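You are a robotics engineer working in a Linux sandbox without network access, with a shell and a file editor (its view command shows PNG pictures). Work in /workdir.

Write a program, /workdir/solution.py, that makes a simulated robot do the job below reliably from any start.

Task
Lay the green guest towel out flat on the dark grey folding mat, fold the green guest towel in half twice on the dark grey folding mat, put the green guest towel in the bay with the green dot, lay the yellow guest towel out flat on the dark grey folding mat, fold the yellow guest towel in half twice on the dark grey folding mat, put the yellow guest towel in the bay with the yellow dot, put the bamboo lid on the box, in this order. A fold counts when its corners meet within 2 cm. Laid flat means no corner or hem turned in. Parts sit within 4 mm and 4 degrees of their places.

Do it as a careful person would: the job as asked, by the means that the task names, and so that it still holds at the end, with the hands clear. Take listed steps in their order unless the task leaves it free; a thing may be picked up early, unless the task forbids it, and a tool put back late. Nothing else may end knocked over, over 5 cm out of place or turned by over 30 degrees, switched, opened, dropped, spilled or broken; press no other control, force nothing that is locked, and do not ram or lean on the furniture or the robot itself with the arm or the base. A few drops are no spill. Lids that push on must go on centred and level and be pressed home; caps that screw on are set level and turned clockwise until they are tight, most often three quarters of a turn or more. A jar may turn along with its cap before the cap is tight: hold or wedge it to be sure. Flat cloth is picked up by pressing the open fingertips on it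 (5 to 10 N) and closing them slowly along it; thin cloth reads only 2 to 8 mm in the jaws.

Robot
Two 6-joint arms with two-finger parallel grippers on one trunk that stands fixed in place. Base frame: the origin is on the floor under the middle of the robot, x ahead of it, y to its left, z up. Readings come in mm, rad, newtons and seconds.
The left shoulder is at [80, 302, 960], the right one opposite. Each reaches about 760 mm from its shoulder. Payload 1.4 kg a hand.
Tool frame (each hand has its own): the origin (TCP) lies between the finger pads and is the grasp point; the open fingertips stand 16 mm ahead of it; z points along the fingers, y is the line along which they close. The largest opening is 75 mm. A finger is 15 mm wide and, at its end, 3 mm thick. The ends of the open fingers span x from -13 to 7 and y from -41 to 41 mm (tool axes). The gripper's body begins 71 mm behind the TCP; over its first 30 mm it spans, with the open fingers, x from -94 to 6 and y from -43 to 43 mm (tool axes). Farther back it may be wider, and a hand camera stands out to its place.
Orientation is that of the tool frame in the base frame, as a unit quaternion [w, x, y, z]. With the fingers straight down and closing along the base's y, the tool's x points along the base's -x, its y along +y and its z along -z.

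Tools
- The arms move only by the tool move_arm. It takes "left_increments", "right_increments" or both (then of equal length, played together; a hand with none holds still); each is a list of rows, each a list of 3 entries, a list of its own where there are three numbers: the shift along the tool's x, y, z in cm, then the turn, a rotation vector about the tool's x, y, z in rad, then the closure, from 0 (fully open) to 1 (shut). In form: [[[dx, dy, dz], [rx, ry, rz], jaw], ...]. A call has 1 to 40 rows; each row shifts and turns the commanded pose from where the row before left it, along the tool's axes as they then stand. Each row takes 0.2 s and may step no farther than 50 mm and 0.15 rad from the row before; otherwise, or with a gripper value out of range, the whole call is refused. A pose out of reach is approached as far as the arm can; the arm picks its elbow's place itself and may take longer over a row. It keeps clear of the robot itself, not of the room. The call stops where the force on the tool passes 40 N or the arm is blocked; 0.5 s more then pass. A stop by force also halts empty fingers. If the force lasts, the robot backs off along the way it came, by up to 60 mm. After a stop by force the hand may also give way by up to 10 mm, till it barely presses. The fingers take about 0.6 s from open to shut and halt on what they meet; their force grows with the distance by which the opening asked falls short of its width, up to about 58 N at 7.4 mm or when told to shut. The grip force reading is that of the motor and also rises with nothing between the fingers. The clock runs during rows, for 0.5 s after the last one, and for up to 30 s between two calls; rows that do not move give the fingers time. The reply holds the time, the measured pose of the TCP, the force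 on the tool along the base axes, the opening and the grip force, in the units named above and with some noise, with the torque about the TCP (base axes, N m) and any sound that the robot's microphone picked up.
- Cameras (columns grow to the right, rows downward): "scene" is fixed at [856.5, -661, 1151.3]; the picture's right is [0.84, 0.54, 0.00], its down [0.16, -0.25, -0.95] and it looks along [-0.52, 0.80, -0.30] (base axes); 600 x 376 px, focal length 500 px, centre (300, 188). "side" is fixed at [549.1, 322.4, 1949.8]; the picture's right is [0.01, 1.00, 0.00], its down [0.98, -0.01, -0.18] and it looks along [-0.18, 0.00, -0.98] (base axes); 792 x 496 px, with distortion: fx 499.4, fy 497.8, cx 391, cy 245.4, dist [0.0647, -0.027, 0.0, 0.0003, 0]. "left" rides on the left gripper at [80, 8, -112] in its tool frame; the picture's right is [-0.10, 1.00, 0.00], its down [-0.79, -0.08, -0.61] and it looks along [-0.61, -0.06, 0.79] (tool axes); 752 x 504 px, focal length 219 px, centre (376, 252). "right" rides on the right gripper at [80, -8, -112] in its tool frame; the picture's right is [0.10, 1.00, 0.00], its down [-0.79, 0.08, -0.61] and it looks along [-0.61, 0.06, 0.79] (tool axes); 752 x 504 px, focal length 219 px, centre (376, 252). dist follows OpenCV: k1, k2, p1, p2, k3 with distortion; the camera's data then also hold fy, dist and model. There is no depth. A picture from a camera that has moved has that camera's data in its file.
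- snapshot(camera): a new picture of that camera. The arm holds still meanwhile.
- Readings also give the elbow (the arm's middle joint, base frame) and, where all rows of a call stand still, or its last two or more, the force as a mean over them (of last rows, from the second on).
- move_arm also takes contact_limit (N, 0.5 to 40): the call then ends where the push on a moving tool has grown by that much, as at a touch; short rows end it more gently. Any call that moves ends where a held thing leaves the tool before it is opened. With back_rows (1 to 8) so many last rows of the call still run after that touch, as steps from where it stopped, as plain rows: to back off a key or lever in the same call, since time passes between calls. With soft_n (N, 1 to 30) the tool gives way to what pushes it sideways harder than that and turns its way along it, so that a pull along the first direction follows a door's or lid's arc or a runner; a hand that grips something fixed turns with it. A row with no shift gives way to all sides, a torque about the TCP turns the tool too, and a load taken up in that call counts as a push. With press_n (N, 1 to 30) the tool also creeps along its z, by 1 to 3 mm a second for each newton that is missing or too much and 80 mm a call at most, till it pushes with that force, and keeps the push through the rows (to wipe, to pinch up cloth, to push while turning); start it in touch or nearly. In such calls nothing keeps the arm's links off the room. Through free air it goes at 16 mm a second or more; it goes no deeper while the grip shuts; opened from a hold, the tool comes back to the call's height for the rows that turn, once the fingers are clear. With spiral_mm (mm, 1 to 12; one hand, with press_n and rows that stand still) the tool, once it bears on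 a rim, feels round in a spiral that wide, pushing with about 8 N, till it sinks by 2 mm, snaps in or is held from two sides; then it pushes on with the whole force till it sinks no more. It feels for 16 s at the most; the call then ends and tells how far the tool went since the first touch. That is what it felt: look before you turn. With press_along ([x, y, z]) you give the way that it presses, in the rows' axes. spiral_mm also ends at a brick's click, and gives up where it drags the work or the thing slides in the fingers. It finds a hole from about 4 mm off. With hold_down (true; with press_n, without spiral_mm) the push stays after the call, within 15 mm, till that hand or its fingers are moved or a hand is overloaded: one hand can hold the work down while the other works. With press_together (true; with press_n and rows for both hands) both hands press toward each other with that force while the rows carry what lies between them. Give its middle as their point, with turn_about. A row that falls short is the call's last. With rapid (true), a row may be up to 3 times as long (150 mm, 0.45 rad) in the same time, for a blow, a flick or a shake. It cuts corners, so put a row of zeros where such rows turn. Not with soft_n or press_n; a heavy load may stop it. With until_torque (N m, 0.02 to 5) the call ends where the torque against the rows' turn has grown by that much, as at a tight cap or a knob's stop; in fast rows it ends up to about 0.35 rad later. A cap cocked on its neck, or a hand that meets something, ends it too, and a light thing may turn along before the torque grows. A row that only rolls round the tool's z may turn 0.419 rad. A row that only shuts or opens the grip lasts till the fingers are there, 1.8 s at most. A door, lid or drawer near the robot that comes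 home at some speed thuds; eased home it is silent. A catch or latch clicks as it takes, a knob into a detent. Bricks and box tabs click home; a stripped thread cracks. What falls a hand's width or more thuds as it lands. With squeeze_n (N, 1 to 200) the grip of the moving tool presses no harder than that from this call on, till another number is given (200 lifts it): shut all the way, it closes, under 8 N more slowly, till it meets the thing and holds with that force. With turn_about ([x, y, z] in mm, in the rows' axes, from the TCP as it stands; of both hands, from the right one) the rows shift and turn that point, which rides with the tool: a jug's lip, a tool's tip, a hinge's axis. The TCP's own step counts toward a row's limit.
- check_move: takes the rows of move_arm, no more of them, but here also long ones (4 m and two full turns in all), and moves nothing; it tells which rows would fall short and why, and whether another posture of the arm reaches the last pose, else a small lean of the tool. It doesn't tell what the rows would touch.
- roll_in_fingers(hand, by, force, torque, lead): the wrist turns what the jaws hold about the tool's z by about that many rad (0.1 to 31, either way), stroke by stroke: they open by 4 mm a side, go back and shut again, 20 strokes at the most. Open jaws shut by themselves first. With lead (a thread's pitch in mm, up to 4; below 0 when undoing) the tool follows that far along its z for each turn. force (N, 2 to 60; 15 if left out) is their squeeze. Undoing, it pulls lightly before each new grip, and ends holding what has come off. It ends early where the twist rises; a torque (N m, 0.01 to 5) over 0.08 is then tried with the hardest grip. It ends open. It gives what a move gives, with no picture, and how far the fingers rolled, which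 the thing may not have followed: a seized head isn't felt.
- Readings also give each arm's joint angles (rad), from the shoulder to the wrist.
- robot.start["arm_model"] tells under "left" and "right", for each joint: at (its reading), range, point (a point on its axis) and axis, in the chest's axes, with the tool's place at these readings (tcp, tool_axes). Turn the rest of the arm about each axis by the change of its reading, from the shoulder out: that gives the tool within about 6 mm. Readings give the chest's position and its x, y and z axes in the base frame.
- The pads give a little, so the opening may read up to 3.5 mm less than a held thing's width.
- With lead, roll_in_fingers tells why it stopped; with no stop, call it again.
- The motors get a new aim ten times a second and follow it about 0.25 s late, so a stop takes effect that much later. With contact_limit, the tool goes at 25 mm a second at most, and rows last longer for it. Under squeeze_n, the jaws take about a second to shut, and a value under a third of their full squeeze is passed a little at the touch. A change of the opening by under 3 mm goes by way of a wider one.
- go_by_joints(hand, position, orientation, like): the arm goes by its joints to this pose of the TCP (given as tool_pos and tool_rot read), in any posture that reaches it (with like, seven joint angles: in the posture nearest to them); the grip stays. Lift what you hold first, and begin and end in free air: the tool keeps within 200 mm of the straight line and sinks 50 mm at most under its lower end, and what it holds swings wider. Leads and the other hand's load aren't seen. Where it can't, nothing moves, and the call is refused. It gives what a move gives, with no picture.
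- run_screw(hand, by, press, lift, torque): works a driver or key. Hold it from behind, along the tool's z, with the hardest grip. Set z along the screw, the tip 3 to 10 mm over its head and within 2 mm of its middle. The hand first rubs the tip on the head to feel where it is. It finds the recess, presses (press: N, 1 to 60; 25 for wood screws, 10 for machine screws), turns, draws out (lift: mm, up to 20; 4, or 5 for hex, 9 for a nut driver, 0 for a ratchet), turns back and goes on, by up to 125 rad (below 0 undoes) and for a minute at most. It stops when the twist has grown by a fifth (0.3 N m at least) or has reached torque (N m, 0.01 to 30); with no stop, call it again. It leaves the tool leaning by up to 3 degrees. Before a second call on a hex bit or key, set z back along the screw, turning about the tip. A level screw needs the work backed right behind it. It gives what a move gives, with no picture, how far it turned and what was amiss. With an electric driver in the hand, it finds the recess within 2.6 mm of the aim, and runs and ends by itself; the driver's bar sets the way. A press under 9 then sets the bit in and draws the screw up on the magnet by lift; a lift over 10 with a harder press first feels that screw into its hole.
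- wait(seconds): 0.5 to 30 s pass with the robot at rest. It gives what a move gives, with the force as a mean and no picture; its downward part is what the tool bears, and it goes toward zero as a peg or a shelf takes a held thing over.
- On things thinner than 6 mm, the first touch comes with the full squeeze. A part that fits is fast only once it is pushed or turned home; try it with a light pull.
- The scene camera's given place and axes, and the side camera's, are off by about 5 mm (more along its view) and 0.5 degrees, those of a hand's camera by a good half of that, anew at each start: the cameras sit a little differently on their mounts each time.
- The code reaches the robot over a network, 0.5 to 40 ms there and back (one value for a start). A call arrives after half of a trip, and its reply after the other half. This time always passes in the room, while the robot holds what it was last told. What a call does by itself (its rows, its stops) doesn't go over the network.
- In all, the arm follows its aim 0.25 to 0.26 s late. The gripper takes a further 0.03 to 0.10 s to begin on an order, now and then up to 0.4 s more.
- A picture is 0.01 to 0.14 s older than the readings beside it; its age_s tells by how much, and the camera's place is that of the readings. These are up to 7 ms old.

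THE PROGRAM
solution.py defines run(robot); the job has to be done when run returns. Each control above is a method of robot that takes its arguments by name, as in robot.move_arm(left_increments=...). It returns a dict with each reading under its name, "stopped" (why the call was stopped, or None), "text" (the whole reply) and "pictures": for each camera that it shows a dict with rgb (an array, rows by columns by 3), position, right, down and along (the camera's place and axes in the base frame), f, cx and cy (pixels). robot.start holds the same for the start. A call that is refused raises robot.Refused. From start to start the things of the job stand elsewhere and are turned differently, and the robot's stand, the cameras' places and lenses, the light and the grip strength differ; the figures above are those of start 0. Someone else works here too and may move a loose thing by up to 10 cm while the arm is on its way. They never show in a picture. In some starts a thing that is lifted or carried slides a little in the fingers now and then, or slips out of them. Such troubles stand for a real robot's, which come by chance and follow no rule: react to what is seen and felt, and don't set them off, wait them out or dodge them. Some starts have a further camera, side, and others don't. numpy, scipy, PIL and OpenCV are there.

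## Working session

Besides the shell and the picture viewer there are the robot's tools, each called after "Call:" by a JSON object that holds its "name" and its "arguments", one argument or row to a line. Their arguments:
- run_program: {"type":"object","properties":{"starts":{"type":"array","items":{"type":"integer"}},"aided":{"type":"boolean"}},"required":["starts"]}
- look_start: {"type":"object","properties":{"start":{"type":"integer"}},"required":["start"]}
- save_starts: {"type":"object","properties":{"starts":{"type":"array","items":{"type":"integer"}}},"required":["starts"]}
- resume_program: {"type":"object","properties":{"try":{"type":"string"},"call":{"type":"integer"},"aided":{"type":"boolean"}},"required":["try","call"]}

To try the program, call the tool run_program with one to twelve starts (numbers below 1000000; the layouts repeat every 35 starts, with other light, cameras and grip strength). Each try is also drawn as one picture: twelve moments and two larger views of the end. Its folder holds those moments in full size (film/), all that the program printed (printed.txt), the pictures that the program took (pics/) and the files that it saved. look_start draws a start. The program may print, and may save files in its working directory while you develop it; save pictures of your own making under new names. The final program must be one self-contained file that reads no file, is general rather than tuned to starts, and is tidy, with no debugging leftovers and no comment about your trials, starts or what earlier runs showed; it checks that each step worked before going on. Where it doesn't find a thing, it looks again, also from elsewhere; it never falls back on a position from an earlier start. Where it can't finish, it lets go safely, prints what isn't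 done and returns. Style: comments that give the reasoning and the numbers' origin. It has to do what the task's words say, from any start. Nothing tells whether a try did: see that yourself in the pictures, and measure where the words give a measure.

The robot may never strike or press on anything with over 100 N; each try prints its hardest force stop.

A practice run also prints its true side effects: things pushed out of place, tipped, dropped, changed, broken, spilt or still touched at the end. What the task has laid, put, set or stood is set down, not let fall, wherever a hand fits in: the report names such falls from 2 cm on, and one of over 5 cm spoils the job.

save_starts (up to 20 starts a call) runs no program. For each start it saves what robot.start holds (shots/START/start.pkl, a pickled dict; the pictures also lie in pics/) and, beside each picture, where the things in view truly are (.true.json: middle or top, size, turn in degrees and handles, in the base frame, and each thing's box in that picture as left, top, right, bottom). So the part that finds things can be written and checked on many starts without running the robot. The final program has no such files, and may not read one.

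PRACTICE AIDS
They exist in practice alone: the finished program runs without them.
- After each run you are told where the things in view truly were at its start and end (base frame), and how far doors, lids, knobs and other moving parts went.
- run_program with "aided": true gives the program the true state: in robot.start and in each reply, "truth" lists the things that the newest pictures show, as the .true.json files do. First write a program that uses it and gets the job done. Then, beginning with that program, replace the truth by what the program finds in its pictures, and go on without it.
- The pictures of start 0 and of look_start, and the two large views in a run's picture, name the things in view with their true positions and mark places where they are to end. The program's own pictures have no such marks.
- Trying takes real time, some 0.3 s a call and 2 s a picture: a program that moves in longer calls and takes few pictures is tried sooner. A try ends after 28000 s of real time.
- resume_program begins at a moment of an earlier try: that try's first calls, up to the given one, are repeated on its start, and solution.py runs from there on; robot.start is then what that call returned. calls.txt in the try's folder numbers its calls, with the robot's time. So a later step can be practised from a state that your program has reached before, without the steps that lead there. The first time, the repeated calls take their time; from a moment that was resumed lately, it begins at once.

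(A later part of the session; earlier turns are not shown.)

```bash
cd /workdir; cat src/d_find.py src/e_cloth.py src/f_look.py
```

```text
# ---------------------------------------------------------------------------------------------
# Finding things
# ---------------------------------------------------------------------------------------------

class Map:
    """A square-celled grid on a level plane; rows run along the block's x, columns along its y."""

    def __init__(self, block, cell):
        self.block, self.cell = block, cell
        x, y = (np.arange(-half, half + cell / 2, cell) for half in block.half)
        self.points = at(block.p, block.top) + x[:, None, None] * block.R[:, 0] + y[:, None] * block.R[:, 1]

    def colours(self, view):
        return view.sample(view.pixels(self.points))

    def place(self, cells):
        """Base-frame points of (row, column) pairs."""
        return self.points[0, 0] + self.cell * np.asarray(cells, float) @ self.block.R[:, :2].T

    def cells(self, points):
        return (points - self.points[0, 0]) @ self.block.R[:, :2] / self.cell

    def read(self, image, points):
        return ndimage.map_coordinates(image, np.moveaxis(self.cells(points), -1, 0), order=1, mode="nearest")


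def best_rectangle(grid, inside, around, half, yaws, band=25.0):
    """The rectangle that gathers the most of inside within it and of around in a band round it."""
    reach = int((np.hypot(*half) + band) / grid.cell) + 1
    cells = np.mgrid[-reach:reach + 1, -reach:reach + 1].transpose(1, 2, 0) * grid.cell
    best = -np.inf, None, None
    for yaw in yaws:
        beyond = (np.abs(cells @ (grid.block.R.T @ rot(UP * yaw))[:2, :2]) - half).max(2)
        within = ramp(beyond, grid.cell / 2, -grid.cell / 2)
        score = sum(cv2.filter2D(np.float32(image), -1, np.float32(weights), borderType=cv2.BORDER_CONSTANT)
                    for image, weights in ((inside, within), (around, ramp(beyond - band, grid.cell / 2, -grid.cell / 2) - within))) / within.sum()
        if score.max() > best[0]:
            best = float(score.max()), grid.points.reshape(-1, 3)[score.argmax()], yaw
    return best


def shifted(image, offset):
    """The image as seen from offset (rows, columns) further on."""
    return cv2.warpAffine(image, vec((1, 0, -offset[1]), (0, 1, -offset[0])), image.shape[1::-1], borderValue=(np.nan,) * 3)


def find_mat(views):
    """The mat's rough pose, and the share of its border that supports it.

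    A hand camera's place is not yet known to better than 25 mm on the table, so each edge may be that far off.
    """
    grid = Map(Block(vec(450, 50), 0, (450, 700), TABLE), 4.0)
    count = 24
    evidence = np.zeros((count,) + grid.points.shape[:2], np.float32)
    for view in views:
        colours = cv2.GaussianBlur(grid.colours(view), (3, 3), 0.6)
        for k in range(count):
            step = heading(2 * np.pi * k / count)[:2]
            inside = shifted(colours, -2 * step)
            light, greener, bluer = tints(shifted(colours, 2 * step) - inside)
            edge = ramp(light, 0.1, 0.25) * ramp(greener, 0.03, 0.08) * ramp(bluer, 0.04, 0.1) * (bluer < 0.3)
            edge = np.nan_to_num(edge * (np.abs(tints(inside)[2] - 0.05) < 0.2) * (np.abs(tints(inside)[1] - 0.03) < 0.13))
            straight = np.nan_to_num(np.mean([shifted(edge, step[::-1] * (t, -t)) for t in range(-6, 7, 2)], 0)) ** 2
            evidence[k] += cv2.GaussianBlur(cv2.dilate(straight, np.ones((5, 5))), (0, 0), 3) / len(views)
    evidence = np.sqrt(evidence)
    best = 0, None
    for yaw in np.radians(np.arange(-75, 76, 1.5)):
        outline = Outline(rectangle(*MAT, 0, MAT_EDGE)).placed(np.zeros(3), rot(UP * yaw))
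        score = np.mean([np.nan_to_num(shifted(evidence[round(bearing(np.cross(along, UP)) * count / (2 * np.pi)) % count],
                                               np.rint(point[:2] / grid.cell)))
                         for point, along in zip(outline.points[1::3], outline.along[1::3])], 0)
        if score.max() > best[0]:
            best = float(score.max()), Block(grid.points.reshape(-1, 3)[score.argmax()], yaw, MAT, TABLE)
    return best[::-1]


def seen_by_all(grid, views, likeness):
    """The least likeness over the views that show a cell; NaN where none does."""
    return np.fmin.reduce([likeness(cv2.GaussianBlur(grid.colours(view), (3, 3), 0.6)) for view in views])


def find_case(views, area, top, without=()):
    """The rough pose of a bamboo rectangle of the box's size, and its score (1 at best)."""
    grid = Map(Block(area.p, area.yaw, area.half, top), 4.0)
    wood = seen_by_all(grid, views, lambda colours: np.maximum(bamboo(colours), 0.6 * green(colours)))
    inside, around = np.nan_to_num(2 * wood - 1), np.nan_to_num(0.5 - wood)
    for block in without:
        inside[block.covers(grid.points, -20)] = -1
    score, middle, yaw = best_rectangle(grid, inside, around, CASE, area.yaw + np.radians(np.arange(-90, 90, 3)))
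    return Block(middle, yaw, CASE, top), score


def refine_case(views, case, foot, spread=10.0):
    """Fit the outline of the box or the lid to its edges. Returns it with its uncertainty in mm.

    A side that faces the camera ends at its foot, one that faces away at its top.
    """
    covariance = np.diag(vec(spread, spread, 0.01, 1e-4, 1e-4, spread / 200) ** 2)
    for view in views:
        eye = case.local(view.p)
        lines = []
        for a, b, kind in rectangle(*case.half, 0, BAMBOO_EDGE):
            faces = np.cross(np.subtract(b, a), UP) @ (eye - a) > 0
            lines.append((at(a, (foot if faces else case.top) - TABLE), at(b, (foot if faces else case.top) - TABLE), kind))
        change, information, fits = align(view, Outline(lines).placed(case.p, case.R), case.p, np.zeros(6), covariance)
        if fits >= 12:
            case = Block(case.p - change[:3], case.yaw - change[5], case.half, case.top)
            # Views differ by about a millimetre, however many edges they show.
            blur = np.diag(vec(1, 1, 1, 0.004, 0.004, 0.004) ** 2)
            covariance = np.linalg.inv(np.linalg.inv(covariance) + np.linalg.inv(np.linalg.inv(information) + blur))
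    return case, float(np.sqrt(np.linalg.eigvalsh(covariance[:2, :2]).max()))


def green_dots(views, case):
    """How much of a green dot shows in the middle of either half of a case, from -x to +x."""
    dots = []
    for x in (-BAY, BAY):
        grid = Map(Block(case.point(x, 0), case.yaw, (45, 45), BOX_FLOOR), 3.0)
        dots.append(max(np.nansum(green(grid.colours(view))) * 9 / (np.pi * 25 ** 2) for view in views))
    return dots


# ---------------------------------------------------------------------------------------------
# The towel's outline
# ---------------------------------------------------------------------------------------------

SPACING = 2.0       # mm between the points of an outline


def line_through(points):
    """A point and the direction of the best line, pointing from the first point to the last, and the scatter."""
    middle = points.mean(0)
    _, spread, axes = np.linalg.svd(points - middle, full_matrices=False)
    return middle, axes[0] * np.sign(axes[0] @ (points[-1] - points[0])), spread[1] / np.sqrt(len(points))


def crossing(first, second):
    (p, d), (q, e) = first[:2], second[:2]
    return p + d * np.cross(q - p, e)[2] / np.cross(d, e)[2]


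class Corner:
    """A point of the outline that juts out: one of the towel's own corners, or just the end of a fold."""

    def __init__(self, shape, index, reach):
        self.index = index
        sides = [line_through(shape.at(index + way * np.arange(3, max(7, min(20, room - 2)))))
                 for way, room in zip((-1, 1), reach)]
        self.angle = float(np.arccos(np.clip(sides[0][1] @ sides[1][1], -1, 1)))
        self.inward = unit(sides[0][1] + sides[1][1])
        self.tip = crossing(*sides) if 0.3 < self.angle < 2.8 else shape.at(index)
        self.blunt = float(np.linalg.norm(shape.at(index + np.arange(-5, 6)) - self.tip, axis=1).min())
        if self.blunt > 8:
            self.tip = shape.at(index)
        self.wavy = max(side[2] for side in sides)
        fan = np.array([self.tip + rot(UP * turn * self.angle) @ self.inward * radius
                        for radius in (14, 20, 26, 32, 38, 44) for turn in (-0.25, -0.12, 0, 0.12, 0.25)])
        self.shading = float(np.std(shape.grid.read(shape.light, fan)))
        self.hidden = bool(shape.grid.read(shape.near_unseen, self.tip[None])[0] > 0.5)
        self.odds = (np.exp(-((self.angle - 1.53) / 0.45) ** 2 - (self.blunt / 6) ** 2 - (self.wavy / 1.5) ** 2
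                            - (self.shading / 0.15) ** 2) * (0.2 if self.hidden else 1))


class Shape:
    """A towel as seen from above: its outline, anticlockwise, and the corners of that."""

    def __init__(self, grid, cover, light):
        self.grid, self.light = grid, light
        self.near_unseen = np.float32(ndimage.binary_dilation(np.isnan(cover), iterations=int(10 / grid.cell)))
        cover = cv2.GaussianBlur(np.nan_to_num(cover), (0, 0), 1.2 / grid.cell)
        labels, count = ndimage.label(ndimage.binary_opening(cover > 0.5, iterations=2))
        sizes = np.bincount(labels.ravel())[1:] * grid.cell ** 2
        if not count or sizes.max() < 5000:
            raise Trouble("the towel is not in sight")
        self.mask = ndimage.binary_fill_holes(ndimage.binary_dilation(labels == sizes.argmax() + 1, iterations=3)
                                              & (cover > 0.5))
        self.area = self.mask.sum() * grid.cell ** 2
        self.middle = at(grid.place(ndimage.center_of_mass(self.mask)), TABLE)
        contours = cv2.findContours(np.uint8(self.mask), cv2.RETR_EXTERNAL, cv2.CHAIN_APPROX_NONE)[0]
        points = grid.place(max(contours, key=len)[:, 0, ::-1])
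        points[:, 2] = TABLE
        points = ndimage.gaussian_filter1d(points, 1.5 / grid.cell, axis=0, mode="wrap")
        if np.cross(points - self.middle, np.roll(points, -1, 0) - self.middle)[:, 2].sum() < 0:
            points = points[::-1]
        way = np.r_[0, np.cumsum(np.linalg.norm(np.roll(points, -1, 0) - points, axis=1))]
        self.outline = np.array([np.interp(np.arange(0, way[-1], SPACING), way[:-1], column, period=way[-1])
                                 for column in points.T]).T
        self.whole = grid.read(self.near_unseen, self.outline).mean() < 0.02
        self.turn = self.turning(8)
        peaks = np.flatnonzero((np.abs(self.turn) > 0.55)
                               & (np.abs(self.turn) == ndimage.maximum_filter1d(np.abs(self.turn), 13, mode="wrap")))
        gaps = (np.roll(peaks, -1) - peaks - 1) % len(self.outline) + 1
        self.corners = [Corner(self, peak, (gaps[k - 1], gaps[k])) for k, peak in enumerate(peaks) if self.turn[peak] > 0]

    def at(self, index):
        return self.outline[index % len(self.outline)]

    def turning(self, reach):
        before = self.outline - np.roll(self.outline, reach, 0)
        after = np.roll(self.outline, -reach, 0) - self.outline
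        return np.arctan2(np.cross(before, after)[:, 2], (before * after).sum(1))

    def square(self):
        """The four corners, anticlockwise, if the towel lies open with none turned in; else None."""
        corners = sorted(sorted(self.corners, key=lambda corner: -corner.odds)[:4], key=lambda corner: corner.index)
        if len(corners) < 4 or not self.whole or any(abs(c.angle - np.pi / 2) > 0.5 or c.blunt > 7 for c in corners):
            return None
        tips = np.array([corner.tip for corner in corners])
        sides = np.linalg.norm(tips - np.roll(tips, 1, 0), axis=1)
        spanned = np.cross(tips[2] - tips[0], tips[3] - tips[1])[2] / 2
        return tips if sides.min() > 0.75 * TOWEL and sides.max() < 1.08 * TOWEL and abs(self.area / spanned - 1) < 0.08 else None

    def sides(self, yaw):
        """The best line along each of four sides that face about yaw, then a quarter turn further, and so on."""
        normals = np.cross(np.roll(self.outline, -4, 0) - np.roll(self.outline, 4, 0), UP)
        lines = []
        for k in range(4):
            out = heading(yaw + k * np.pi / 2)
            facing_out = normals @ out > 0.85 * np.linalg.norm(normals, axis=1)
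            if facing_out.sum() < 20:
                raise Trouble("the towel has no four straight sides")
            points = self.outline[facing_out]
            lines.append(line_through(points[np.argsort(points @ np.cross(UP, out))][4:-4]))
        return lines

    def rectangle(self, yaw):
        """The outline as a block turned by about yaw, and how far (mm) it sticks out of that."""
        for _ in range(2):
            lines = self.sides(yaw)
            yaw += np.mean([wrap(bearing(line[1]) - yaw, np.pi / 2) for line in lines])
        front, left, back, right = (line[0] @ heading(yaw + k * np.pi / 2) for k, line in enumerate(lines))
        block = Block(rot(UP * yaw) @ vec(front - back, left - right, 0) / 2, yaw, ((front + back) / 2, (left + right) / 2), TABLE)
        return block, float((np.abs(block.local(self.outline)[:, :2]) - block.half).max())

    def hem(self, corner, way):
        """How many points the outline runs on from a corner (way: +1 or -1) without a kink."""
        count = 12
        while count * SPACING < TOWEL and abs(self.turn[(corner.index + way * count) % len(self.turn)]) < 0.5:
            count += 1
        return count


def cloth(colours, colour):
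    """1 for the towel of that colour (for yellow, bamboo too), 0 for the mat and the table."""
    return green(colours) if colour == "green" else ramp(colours[..., 1] - colours[..., 2], 0.1, 0.6)


def at_fingertip(arm, view, colour, blocks):
    """Whether the towel's colour fills the place just ahead of either fingertip."""
    view = view.without(blocks if colour == "yellow" else [])
    p, R = arm.pose
    patch = vec(*[(0, arm.width / 2 - inward, ahead) for inward in (0, 4, 8) for ahead in (30, 40, 50)])
    shares = np.nan_to_num(cloth(view.sample(view.pixels(np.array([patch, patch * (1, -1, 1)]) @ R.T + p)), colour))
    return bool(shares.mean(1).max() > 0.6)


def towel_shape(views, colour, area, blocks):
    """The outline of the towel of that colour within an area of the table. What lies higher seems to shift from
    view to view, so only what all views take for towel counts."""
    grid = Map(Block(area.p, area.yaw, area.half, TABLE + 5), 1.25)
    covers, lights = [], []
    for view in views:
        colours = grid.colours(view.without(blocks))
        light, greener, bluer = tints(colours)
        grey = (np.abs(greener - 0.03) < 0.1) & (np.abs(bluer - 0.05) < 0.15) & (light < np.nanmedian(light) + 0.1)
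        if grey.sum() > 2000:
            colours = colours - np.median(colours[grey], 0)       # the mat sets the white balance
        covers.append(cloth(colours, colour))
        lights.append(colours.mean(2))
    seen = np.maximum(np.isfinite(lights).sum(0), 1)
    return Shape(grid, np.fmin.reduce(covers), np.nansum(lights, 0) / seen)


# ---------------------------------------------------------------------------------------------
# Looking round
# ---------------------------------------------------------------------------------------------

def aside(arm):
    """Where a hand waits: high on its own side, out of the other one's way."""
    p = vec(270, 360 * arm.side, 1000)
    return Way(p, arm.downward(p, 0, 0.2))


class Watcher(Body):
    """Knows where the mat, the box, the lid and the towels are."""

    def __init__(self, robot):
        super().__init__(robot)
        self.mat = self.work = self.box = self.lid = None
        self.places = {}

    def look(self, arm):
        return placed_view(arm, self.hand_view(arm), self.mat)

    def get_bearings(self):
        """Find the mat, calibrate both arms on it, and find the box, the lid and the towels."""
        views = [self.hand_view(self.arms[HANDS.index(name)], picture) if name in HANDS else View(picture)
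                 for name, picture in self.robot.start["pictures"].items()]
        for x, y, yaw in ((280, 200, -0.2), (280, 320, 0.5), (330, 130, -0.6)):
            self.move({arm: Way(p := vec(x, y * arm.side, 1020), arm.downward(p, yaw * arm.side, 0.3), OPEN)
                       for arm in self.arms}, rest=1)
            views += [self.hand_view(arm) for arm in self.arms]
            self.mat, support = find_mat(views)
            if support > 0.3:
                break
        else:
            raise Trouble("the mat was not found")
        self.work = self.choose_work()
        views = self.survey(self.work.p)
        # Unlike postures let the errors of the single joints be told apart.
        for x, y, z, yaw, lean in ((-70, 130, 150, -1.3, 0.1), (30, 120, 190, -0.7, 0.5), (40, 160, 150, 0.3, 0.45),
                                   (-110, 230, 260, 0.3, 0.15)):
            self.move({arm: Way(p := arm.nearer(self.work.point(x, y * arm.side, z), 0.6),
                                arm.downward(p, self.work.yaw + yaw * arm.side, lean)) for arm in self.arms}, rest=1)
            views += [self.look(arm) for arm in self.arms]
        self.find_box_and_lid(views)
        self.places = {colour: towel_shape(views[:2], colour, self.around_mat(), self.blocks).middle for colour in COLOURS}

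    def around_mat(self):
        return Block(self.mat.p, self.mat.yaw, self.mat.half + (110, 90), TABLE)

    def choose_work(self, shun=None):
        """The square of the mat where each hand best reaches its side of a towel, away from the point shun."""
        def cost(square):
            reach = max(dist(square.point(x, 100 * arm.side), arm.foot) for arm in self.arms for x in (-100, 100))
            near = square.corners()[:, 0].min()
            tight = sum(max(0, 60 - block.gap(square.corners())) for block in self.blocks)
            crowded = 0 if shun is None else max(0, 235 - np.abs(square.local(shun)).max())
            return reach + 2 * max(0, 295 - near) + 2 * tight + 1.5 * crowded

        return min((Block(self.mat.point(x, y), self.mat.yaw + turn, (TOWEL / 2, TOWEL / 2), TABLE)
                    for x in range(-40, 41, 10) for y in range(-105, 106, 10) for turn in (0, -np.pi / 2, np.pi / 2)), key=cost)

    def find_box_and_lid(self, views):
        """Both are bamboo rectangles of one size; the box is the one with a green dot on its floor."""
        area = Block(self.mat.p, self.mat.yaw, self.mat.half + (200, 400), TABLE)
        first = find_case(views, area, TABLE + 35, [self.mat])[0]
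        cases = [first, find_case(views, area, TABLE + 35, [self.mat, first])[0]]
        cases.sort(key=lambda case: -max(green_dots(views, case)))
        self.set_box(views, cases[0], 20)
        self.set_lid(views, cases[1], 15)

    def set_box(self, views, guess, spread):
        box, doubt = refine_case(views, Block(guess.p, guess.yaw, CASE, BOX_TOP), TABLE, spread)
        dots = green_dots(views, box)
        if max(dots) < 0.3:
            raise Trouble("the box with its dots was not found")
        self.box = Block(box.p, box.yaw + np.pi * (dots[1] > dots[0]), CASE, BOX_TOP)        # green lies toward -x
        self.blocks = [block for block in (self.box, self.lid) if block]
        return doubt

    def set_lid(self, views, guess, spread):
        self.lid, doubt = refine_case(views, Block(guess.p, guess.yaw, CASE, TABLE + PLUG + PLATE), TABLE + PLUG, spread)
        self.blocks = [self.box, self.lid]
        return doubt

    def survey(self, target, turn=0.0, close=False):
        """A picture by each hand, which shows 240 mm round the target (close: 150 mm) short of the fingers."""
        height, back = (900, 10) if close else (1045, 92)
        ways = {}
        for arm in self.arms:
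            yaw = self.work.yaw + turn - 0.2 * arm.side
            p = at(target, height) - back * heading(yaw) + 115 * arm.side * heading(self.work.yaw + np.pi / 2)
            p = arm.nearer(vec(max(p[0], 270), p[1], p[2]), 0.45)
            ways[arm] = Way(p, arm.downward(p, yaw, 0.3), OPEN, 0)
        self.travel(ways)
        return [self.look(arm) for arm in self.arms]

    def travel(self, ways):
        """Go to these poses through free air: at once if the arms pass each other, else one makes way first."""
        high = {arm: Way(at(arm.goal[0], max(arm.goal[0][2], 880))) for arm in self.arms}
        routes = [{arm: [ways.get(arm, Way())] for arm in self.arms}]
        routes += [{arm: [high[arm], ways.get(arm, Way())] for arm in self.arms}]
        routes += [{arm: [high[arm], Way(), ways.get(arm, Way()), Way()], self.other(arm):
                    [high[self.other(arm)], aside(self.other(arm)), Way(), ways.get(self.other(arm), Way())]} for arm in self.arms]
        for route in routes:
            try:
                self.plan(route)
            except Trouble:
                continue
            return self.move(route, rest=1)
        raise Trouble("no free way for the arms")

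    def reach(self, ways):
        """travel, with a hand that has no part in it put aside."""
        self.travel({arm: ways.get(arm) or aside(arm) for arm in self.arms})

    def towel(self, colour, close=False):
        """The towel's outline. If part of it is hidden, it is looked at from elsewhere as well."""
        views, shape = [], None
        clinging = dict.fromkeys(self.arms, 0)
        for turn, fallback in ((0, self.places[colour]), (0.35, self.mat.point(0, 130)), (-0.35, self.mat.point(0, -130))):
            views += self.survey(shape.middle if shape else fallback, turn, close and not turn)
            for arm, view in zip(self.arms, views[-2:]):
                clinging[arm] += at_fingertip(arm, view, colour, self.blocks)
                if clinging[arm] == 2:
                    raise Snag(arm)
            try:
                shape = towel_shape(views, colour, self.around_mat(), self.blocks)
            except Trouble:
                continue
            self.places[colour] = shape.middle
            if turn or (shape.whole and not any(clinging.values())):
                return shape
        raise Trouble(f"the {colour} towel was not found")
```

```bash
cd /workdir; cat src/g_flat.py
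```

```text
# ---------------------------------------------------------------------------------------------
# Laying a towel flat
# ---------------------------------------------------------------------------------------------

PINCH_WIDTH = 55.0      # less does not raise a pleat that the pads can take
ROUNDS = 9              # looks at a towel before it is given up
STRETCH_MOST = 330.0    # the diagonal, less the two pinches


class Grip:
    """A place to pinch a towel: at a corner, or on a hem."""

    def __init__(self, spot, inward, corner):
        self.spot, self.inward, self.corner = spot, inward, corner

    @classmethod
    def at_corner(cls, corner):
        """So far in that both open fingertips are on the cloth."""
        depth = np.clip(33 / np.tan(corner.angle / 2), 28, 55)
        return cls(corner.tip + depth * corner.inward, corner.inward, True)

    @classmethod
    def on_hem(cls, shape, index):
        inward = np.cross(UP, unit(shape.at(index + 6) - shape.at(index - 6)))
        return cls(shape.at(index) + 28 * inward, inward, False)


def grip_choices(shape):
    """Ways to take the towel up, each with the odds that it helps.

    Hung from two neighbouring corners a towel falls open. Hung from a corner and a point of its hem it
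    shows two such corners when laid down, and hung from anywhere its lowest point is a corner.
    """
    choices = []
    count = len(shape.outline)
    for corner in shape.corners:
        grip = Grip.at_corner(corner)
        choices.append((0.06 * corner.odds + 0.002, [grip]))
        for other in shape.corners:
            run = (other.index - corner.index) % count * SPACING
            if other is not corner and run < count * SPACING / 2 and 120 < dist(corner.tip, other.tip) < 1.1 * TOWEL:
                neighbours = 0.15 + 0.85 * np.exp(-((run - TOWEL) / (25 if run > TOWEL else 55)) ** 2)
                choices.append((corner.odds * other.odds * neighbours, [grip, Grip.at_corner(other)]))
        for way in (-1, 1):
            run = min(shape.hem(corner, way), 100) - 6
            if run * SPACING > 90:
                choices.append((0.3 * corner.odds * ramp(run * SPACING, 30, 170), [grip, Grip.on_hem(shape, corner.index + way * run)]))
    return choices


class Spreader(Watcher):
    """Pinches towels, hangs them from one hand or two, and lays them down."""

    random = np.random.default_rng(0)

    def stances(self, arm, grip, leans=(0.15,)):
        """The ways in which a hand can stand on a grip: cost, yaw and orientation. A corner is best pinched across."""
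        found = []
        for yaw in bearing(grip.inward) + np.arange(-6, 6) * np.pi / 6:
            if abs(wrap(yaw - arm.outward(grip.spot))) < 2:
                for lean in {level_lean(arm, grip.spot, yaw, self.blocks, PINCH_WIDTH, lean) for lean in leans} - {None}:
                    askew = abs(wrap(yaw - bearing(grip.inward), np.pi)) * grip.corner
                    found.append((0.6 * askew + 0.5 * abs(lean - 0.15), yaw, facing(yaw, lean)))
        return found

    def pinch(self, stands, width=PINCH_WIDTH, exact=False, height=0.0, push=PINCH_PUSH):
        """stands: {arm: (spot, R)}. Press the open fingertips on the cloth, close them along it and lift a little."""
        def over(rise, **rest):
            return {arm: Way(touching(spot, R, height + rise), R, **rest) for arm, (spot, R) in stands.items()}

        self.reach(over(70, width=width))
        if exact:
            for arm in stands:
                self.look(arm)      # calibrates the arm in this very posture
        self.move(over(16 if exact else 25), step=30)
        self.settle(stands, 1.0 if exact else 4.0)
        self.move(over(0, push=push), rows=3)
        try:
            # A row that moves a little lasts 0.2 s; one that only shuts would wait for the fingers.
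            self.move(over(-0.3, width=0), rows=6, rest=2)
        except Trouble as trouble:
            # Cloth that shifts under the closing fingers can end the call; the pinch is good all the same.
            self.note("closing", str(trouble))
            self.move(over(0, width=0, push=push / 2), rows=4, rest=2)
        self.move(over(12, push=0), rows=2)
        self.check_hold(stands)

    def check_hold(self, arms):
        if any(arm.width < 1.5 for arm in arms):
            raise Trouble("the towel is not in the fingers")

    def release(self, arms, width=45.0):
        """Open, and draw the fingers back along themselves, then up."""
        self.move({arm: Way(width=width) for arm in arms}, rest=1)
        self.move({arm: [Way(p := arm.goal[0] - 35 * arm.goal[1][:, 2]), Way(p + 50 * UP)] for arm in arms}, step=30)

    def let_go(self):
        """After a mishap: lower what is still held onto the mat, open, and rise."""
        holding = [arm for arm in self.arms if arm.jaw > 0.9 and arm.width > 1.5]
        for ways in ({arm: Way(at(arm.goal[0], min(arm.goal[0][2], TABLE + 45)), push=0) for arm in holding},
                     {arm: Way(width=PINCH_WIDTH, push=0) for arm in self.arms},
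                     {arm: Way(at(arm.goal[0] + 30 * unit(arm.goal[0] - self.other(arm).goal[0]), max(arm.goal[0][2], 870)))
                      for arm in self.arms}):
            with contextlib.suppress(Trouble):
                if ways:
                    self.move(ways, step=30, rest=1)

    def recover(self, trouble):
        self.note("trouble", str(trouble))
        if isinstance(trouble, Snag):
            with contextlib.suppress(Trouble):
                self.pull_off(trouble.arm)
        self.let_go()

    def pull_off(self, caught):
        """Free a finger that a towel clings to: the other hand takes the hanging cloth and pulls it off.
        Where it takes it, and how the caught hand is turned, differs from try to try."""
        other = self.other(caught)
        top = self.work.point(-10, 0, 300)
        below = top - self.random.uniform(140, 190) * UP
        above, beside = facing(caught.outward(top), 0.8), facing(other.outward(top), 1.3)
        self.travel({caught: Way(top - TIP * above[:, 2], above, 0), other: Way(below - 120 * at(beside[:, 2], 0), beside, OPEN)})
        self.move({other: Way(below + 10 * at(beside[:, 2], 0))}, step=25, rest=2)
        self.move({other: Way(width=0)}, rest=1)
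        self.move({caught: Way(width=OPEN)})
        if other.width < 1.5:
            return
        # The soft arms pull with 30 N when told to stand 200 mm farther apart than the cloth allows.
        left, turn = heading(self.work.yaw + np.pi / 2), self.random.uniform(0, 1.2)
        self.move({arm: Way(self.work.point(-10, 220 * arm.side, 170), tipped(facing(self.work.yaw - turn * arm.side), -arm.side * left, 0.9))
                   for arm in self.arms}, step=12, rest=1)
        self.move({arm: Way(p := self.work.point(-20, 125 * arm.side, 170), arm.downward(p)) for arm in self.arms})

    def pair(self, middle, yaw, apart, turns, roll=0.0):
        """Both hands with their fingertips to the left and right of middle, in a frame that faces along yaw.

        turns are the hands' yaws in that frame; roll leans them ahead. They lean apart as far as they need to.
        """
        frame = rot(UP * yaw)
        for tilt in np.arange(0.1, 0.85, 0.1):
            ways = {}
            for arm in self.arms:
                tips = middle + frame[:, 1] * arm.side * apart / 2
                R = frame @ rot([0, -roll, 0]) @ rot([-arm.side * tilt, 0, 0]) @ facing(turns[arm])
                R = arm.leaned(tips - TIP * R[:, 2], R)
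                ways[arm] = Way(tips - TIP * R[:, 2], R)
            if arms_gap(*(arm_balls(arm, way.p, way.R) for arm, way in ways.items())) > 8:
                return ways
        raise Trouble("the hands would be too close")

    def move_pair(self, poses, **options):
        self.move({arm: [ways[arm] for ways in poses] for arm in self.arms}, **options)

    def plan_pair(self, grips):
        """The best way for both hands to take two grips so that the towel will hang untwisted; None if there is none."""
        best = np.inf, None
        for taken in (dict(zip(self.arms, grips)), dict(zip(self.arms, grips[::-1]))):
            yaw = bearing(taken[self.left].spot - taken[self.right].spot) - np.pi / 2
            swing = wrap(self.work.yaw - yaw)
            if abs(swing) > 2.1:
                continue
            # The towel keeps its face up, so it will lie on that side of the hands on which it lies now.
            side = np.sign(sum(grip.inward for grip in grips) @ heading(yaw)) or 1
            options = {}
            for arm, grip in taken.items():
                inward = bearing(vec(side, -arm.side * grip.corner))
                options[arm] = []
                for cost, hand_yaw, R in self.stances(arm, grip, (0.15, 0.65)):
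                    ahead = arm.outward(self.work.point(0, 100 * arm.side)) - self.work.yaw
                    wanted = wrap(hand_yaw - bearing(grip.inward) + inward - ahead)
                    turn = np.clip(wanted, -1.45, 1.45)
                    options[arm].append((cost + abs(wanted - turn), R, ahead + turn, hand_yaw - yaw,
                                         arm_balls(arm, touching(grip.spot, R), R)))
            for left in options[self.left]:
                for right in options[self.right]:
                    cost = left[0] + right[0] + 0.3 * abs(swing)
                    if cost < best[0] and arms_gap(left[4], right[4]) > 8:
                        best = cost, (taken, dict(zip(self.arms, (left, right))), yaw, side)
        return best[1]

    def hang_from_two(self, taken, chosen, yaw, side):
        """Pinch, lift, draw the towel taut between the hands and lay it over the work square."""
        self.pinch({arm: (taken[arm].spot, chosen[arm][1]) for arm in self.arms})
        self.move({arm: Way(arm.goal[0] + 70 * UP) for arm in self.arms})
        tips = [arm.goal[0] + TIP * arm.goal[1][:, 2] for arm in self.arms]
        middle, apart = np.mean(tips, 0), min(dist(*tips), 175)
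        # What hangs below the fingers: a side less the pinch from two corners, else up to most of the diagonal.
        length = 205 if all(grip.corner for grip in taken.values()) else 260
        top = self.work.point(-20, 0, length + 45)
        swing = wrap(self.work.yaw - yaw)
        turns = {arm: chosen[arm][2] for arm in self.arms}
        steps = np.linspace(0, 1, 3 + int(abs(swing) / 0.35))[1:]
        self.move_pair([self.pair(at(middle + (top - middle) * t, middle[2] + (top - middle)[2] * min(1, 1.6 * t)),
                                  yaw + swing * t, apart,
                                  {arm: turns[arm] + (1 - t) * wrap(chosen[arm][3] - turns[arm]) for arm in self.arms})
                        for t in steps], step=35)
        # The arms are soft: they stay behind their command once the cloth is taut.
        for apart in np.arange(apart + 20, STRETCH_MOST, 20):
            self.move(self.pair(top, self.work.yaw, apart, turns), rest=1)
            self.check_hold(self.arms)
            reached = dist(*(arm.pose[0] + TIP * arm.pose[1][:, 2] for arm in self.arms))
            if reached < apart - 22:
                break
        self.note("taut", reached, apart)
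        way = -side * heading(self.work.yaw)
        end = self.work.p + way * (length / 2 - 5)
        self.move_pair([self.pair(p, self.work.yaw, reached + 8, turns) for p in laying_path(end, way, length)], step=30)
        self.check_hold(self.arms)
        self.release(self.arms)
        return self.work.p

    def hang_from_one(self, grip, target=None):
        """Pinch, lift and lay the towel out toward the shoulder, so that a corner trails; or heap it at target."""
        options = [(cost + dist(grip.spot, arm.foot) / 200 + 0.3 * abs(wrap(yaw - arm.outward(grip.spot))), arm, R)
                   for arm in self.arms for cost, yaw, R in self.stances(arm, grip)]
        if not options:
            return None
        _, arm, R = min(options, key=lambda option: option[0])
        self.pinch({arm: (grip.spot, R)})
        length = 320
        if target is None:
            way = -heading(self.work.yaw - arm.side * 0.9)
            path = laying_path(self.work.p + 140 * way, way, length, slide=15)
        else:
            way = -heading(self.work.yaw)
            path = [at(target - way * x, TABLE + z) for x, z in ((100, length + 25), (60, 250), (-40, 120), (-90, 25))]
        path = [arm.nearer(p + TIP * UP, 1.1) for p in [at(grip.spot, TABLE + 200)] + path]
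        self.move({arm: [Way(p, arm.downward(p)) for p in path]}, step=35)
        self.check_hold([arm])
        self.release([arm])
        return self.work.p if target is None else target

    def spread(self, colour, shape, luck):
        """One round of taking the towel up and laying it down. luck varies the choice, lest a bad one repeat."""
        for odds, grips in sorted(((odds * luck(), grips) for odds, grips in grip_choices(shape)), key=lambda c: -c[0]):
            self.note("choice", odds, [(g.spot, g.corner) for g in grips])
            if len(grips) == 1:
                place = self.hang_from_one(grips[0])
            else:
                plan = self.plan_pair(grips)
                place = plan and self.hang_from_two(*plan)
            if place is not None:
                self.places[colour] = place
                return
        raise Trouble(f"no hand reaches the {colour} towel")

    def drag(self, spot, shift, push=3.0):
        """Press a shut hand on the cloth and slide it along."""
        options = [(dist(spot, arm.foot) / 200 + abs(turn) + abs(lean), arm, facing(yaw, lean))
                   for arm in self.arms for turn in np.arange(-1.5, 1.6, 0.5) for yaw in [arm.outward(spot) + turn]
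                   for lean in [level_lean(arm, spot + shift, yaw, self.blocks, 0)]
                   if lean is not None and can_stand(arm, touching(spot, facing(yaw, lean)), facing(yaw, lean), self.blocks, 0, push)]
        if not options:
            raise Trouble("no hand reaches a corner")
        _, arm, R = min(options, key=lambda option: option[0])
        self.reach({arm: Way(touching(spot, R, 70), R, 0)})
        self.move({arm: Way(touching(spot, R, 20))}, step=30)
        self.settle([arm], 3.0)
        self.move({arm: Way(touching(spot, R), push=push)}, rows=3)
        # The hand trails its command by about a centimetre while it rubs.
        self.move({arm: Way(touching(spot + shift + 10 * unit(shift), R))}, step=12, rest=1)
        self.move({arm: [Way(arm.goal[0] - 10 * unit(shift), push=0), Way(touching(spot + shift, R, 70))]}, step=30)

    def make_room(self, colour):
        """Move that towel aside if it lies in or near the work square."""
        shape = self.towel(colour)
        if not self.work.covers(shape.outline, 10).any():
            return
        side = -np.sign(self.mat.local(self.work.p)[1])
        target = self.mat.point(-20, side * 165)
        for corner in sorted(shape.corners, key=lambda corner: -corner.odds):
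            if self.hang_from_one(Grip.at_corner(corner), target) is not None:
                self.places[colour] = target
                return

    def lay_flat(self, colour):
        """Returns the corners of the flat towel."""
        drags = 0
        for attempt in range(ROUNDS):
            try:
                shape = self.towel(colour)
                tips = shape.square()
                self.note("shape", colour, shape, tips)
                if tips is not None and drags < 4 and self.mat.covers(tips, 25).all():
                    # Slack shows as two corners being too near each other.
                    spans = tips[:, None] - tips
                    lengths = np.linalg.norm(spans, axis=2)
                    short = np.maximum(TOWEL * np.sqrt([np.roll((0, 1, 2, 1), k) for k in range(4)]) - lengths, 0)
                    if short.max() < 7 and self.mat.covers(tips).all():
                        return tips
                    if short.max() >= 7:
                        pulls = (spans * (short / np.maximum(lengths, 1))[..., None]).sum(1)
                        k = np.linalg.norm(pulls, axis=1).argmax()
                        self.drag(tips[k] + 24 * unit(shape.middle - tips[k]), unit(pulls[k]) * (short[k].max() + 6))
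                        drags += 1
                        continue
                drags = 0
                self.spread(colour, shape, lambda: self.random.lognormal(0, 0.08 * attempt))
            except Trouble as trouble:
                self.recover(trouble)
        raise Trouble(f"the {colour} towel does not lie flat")


def laying_path(end, way, length, slide=45.0):
    """Fingertip places that lay down a cloth hanging by length: it meets the table on the move, so that its
    lower edge trails, and slides a little at the last, which draws out what has curled under."""
    steps = ((-20, length + 25), (0, length), (0.3 * length, 0.76 * length), (0.65 * length, 0.46 * length),
             (0.95 * length, 0.2 * length), (length + slide / 2, 22), (length + slide, 12))
    return [at(end + way * (x - length - slide), TABLE + z) for x, z in steps]
```

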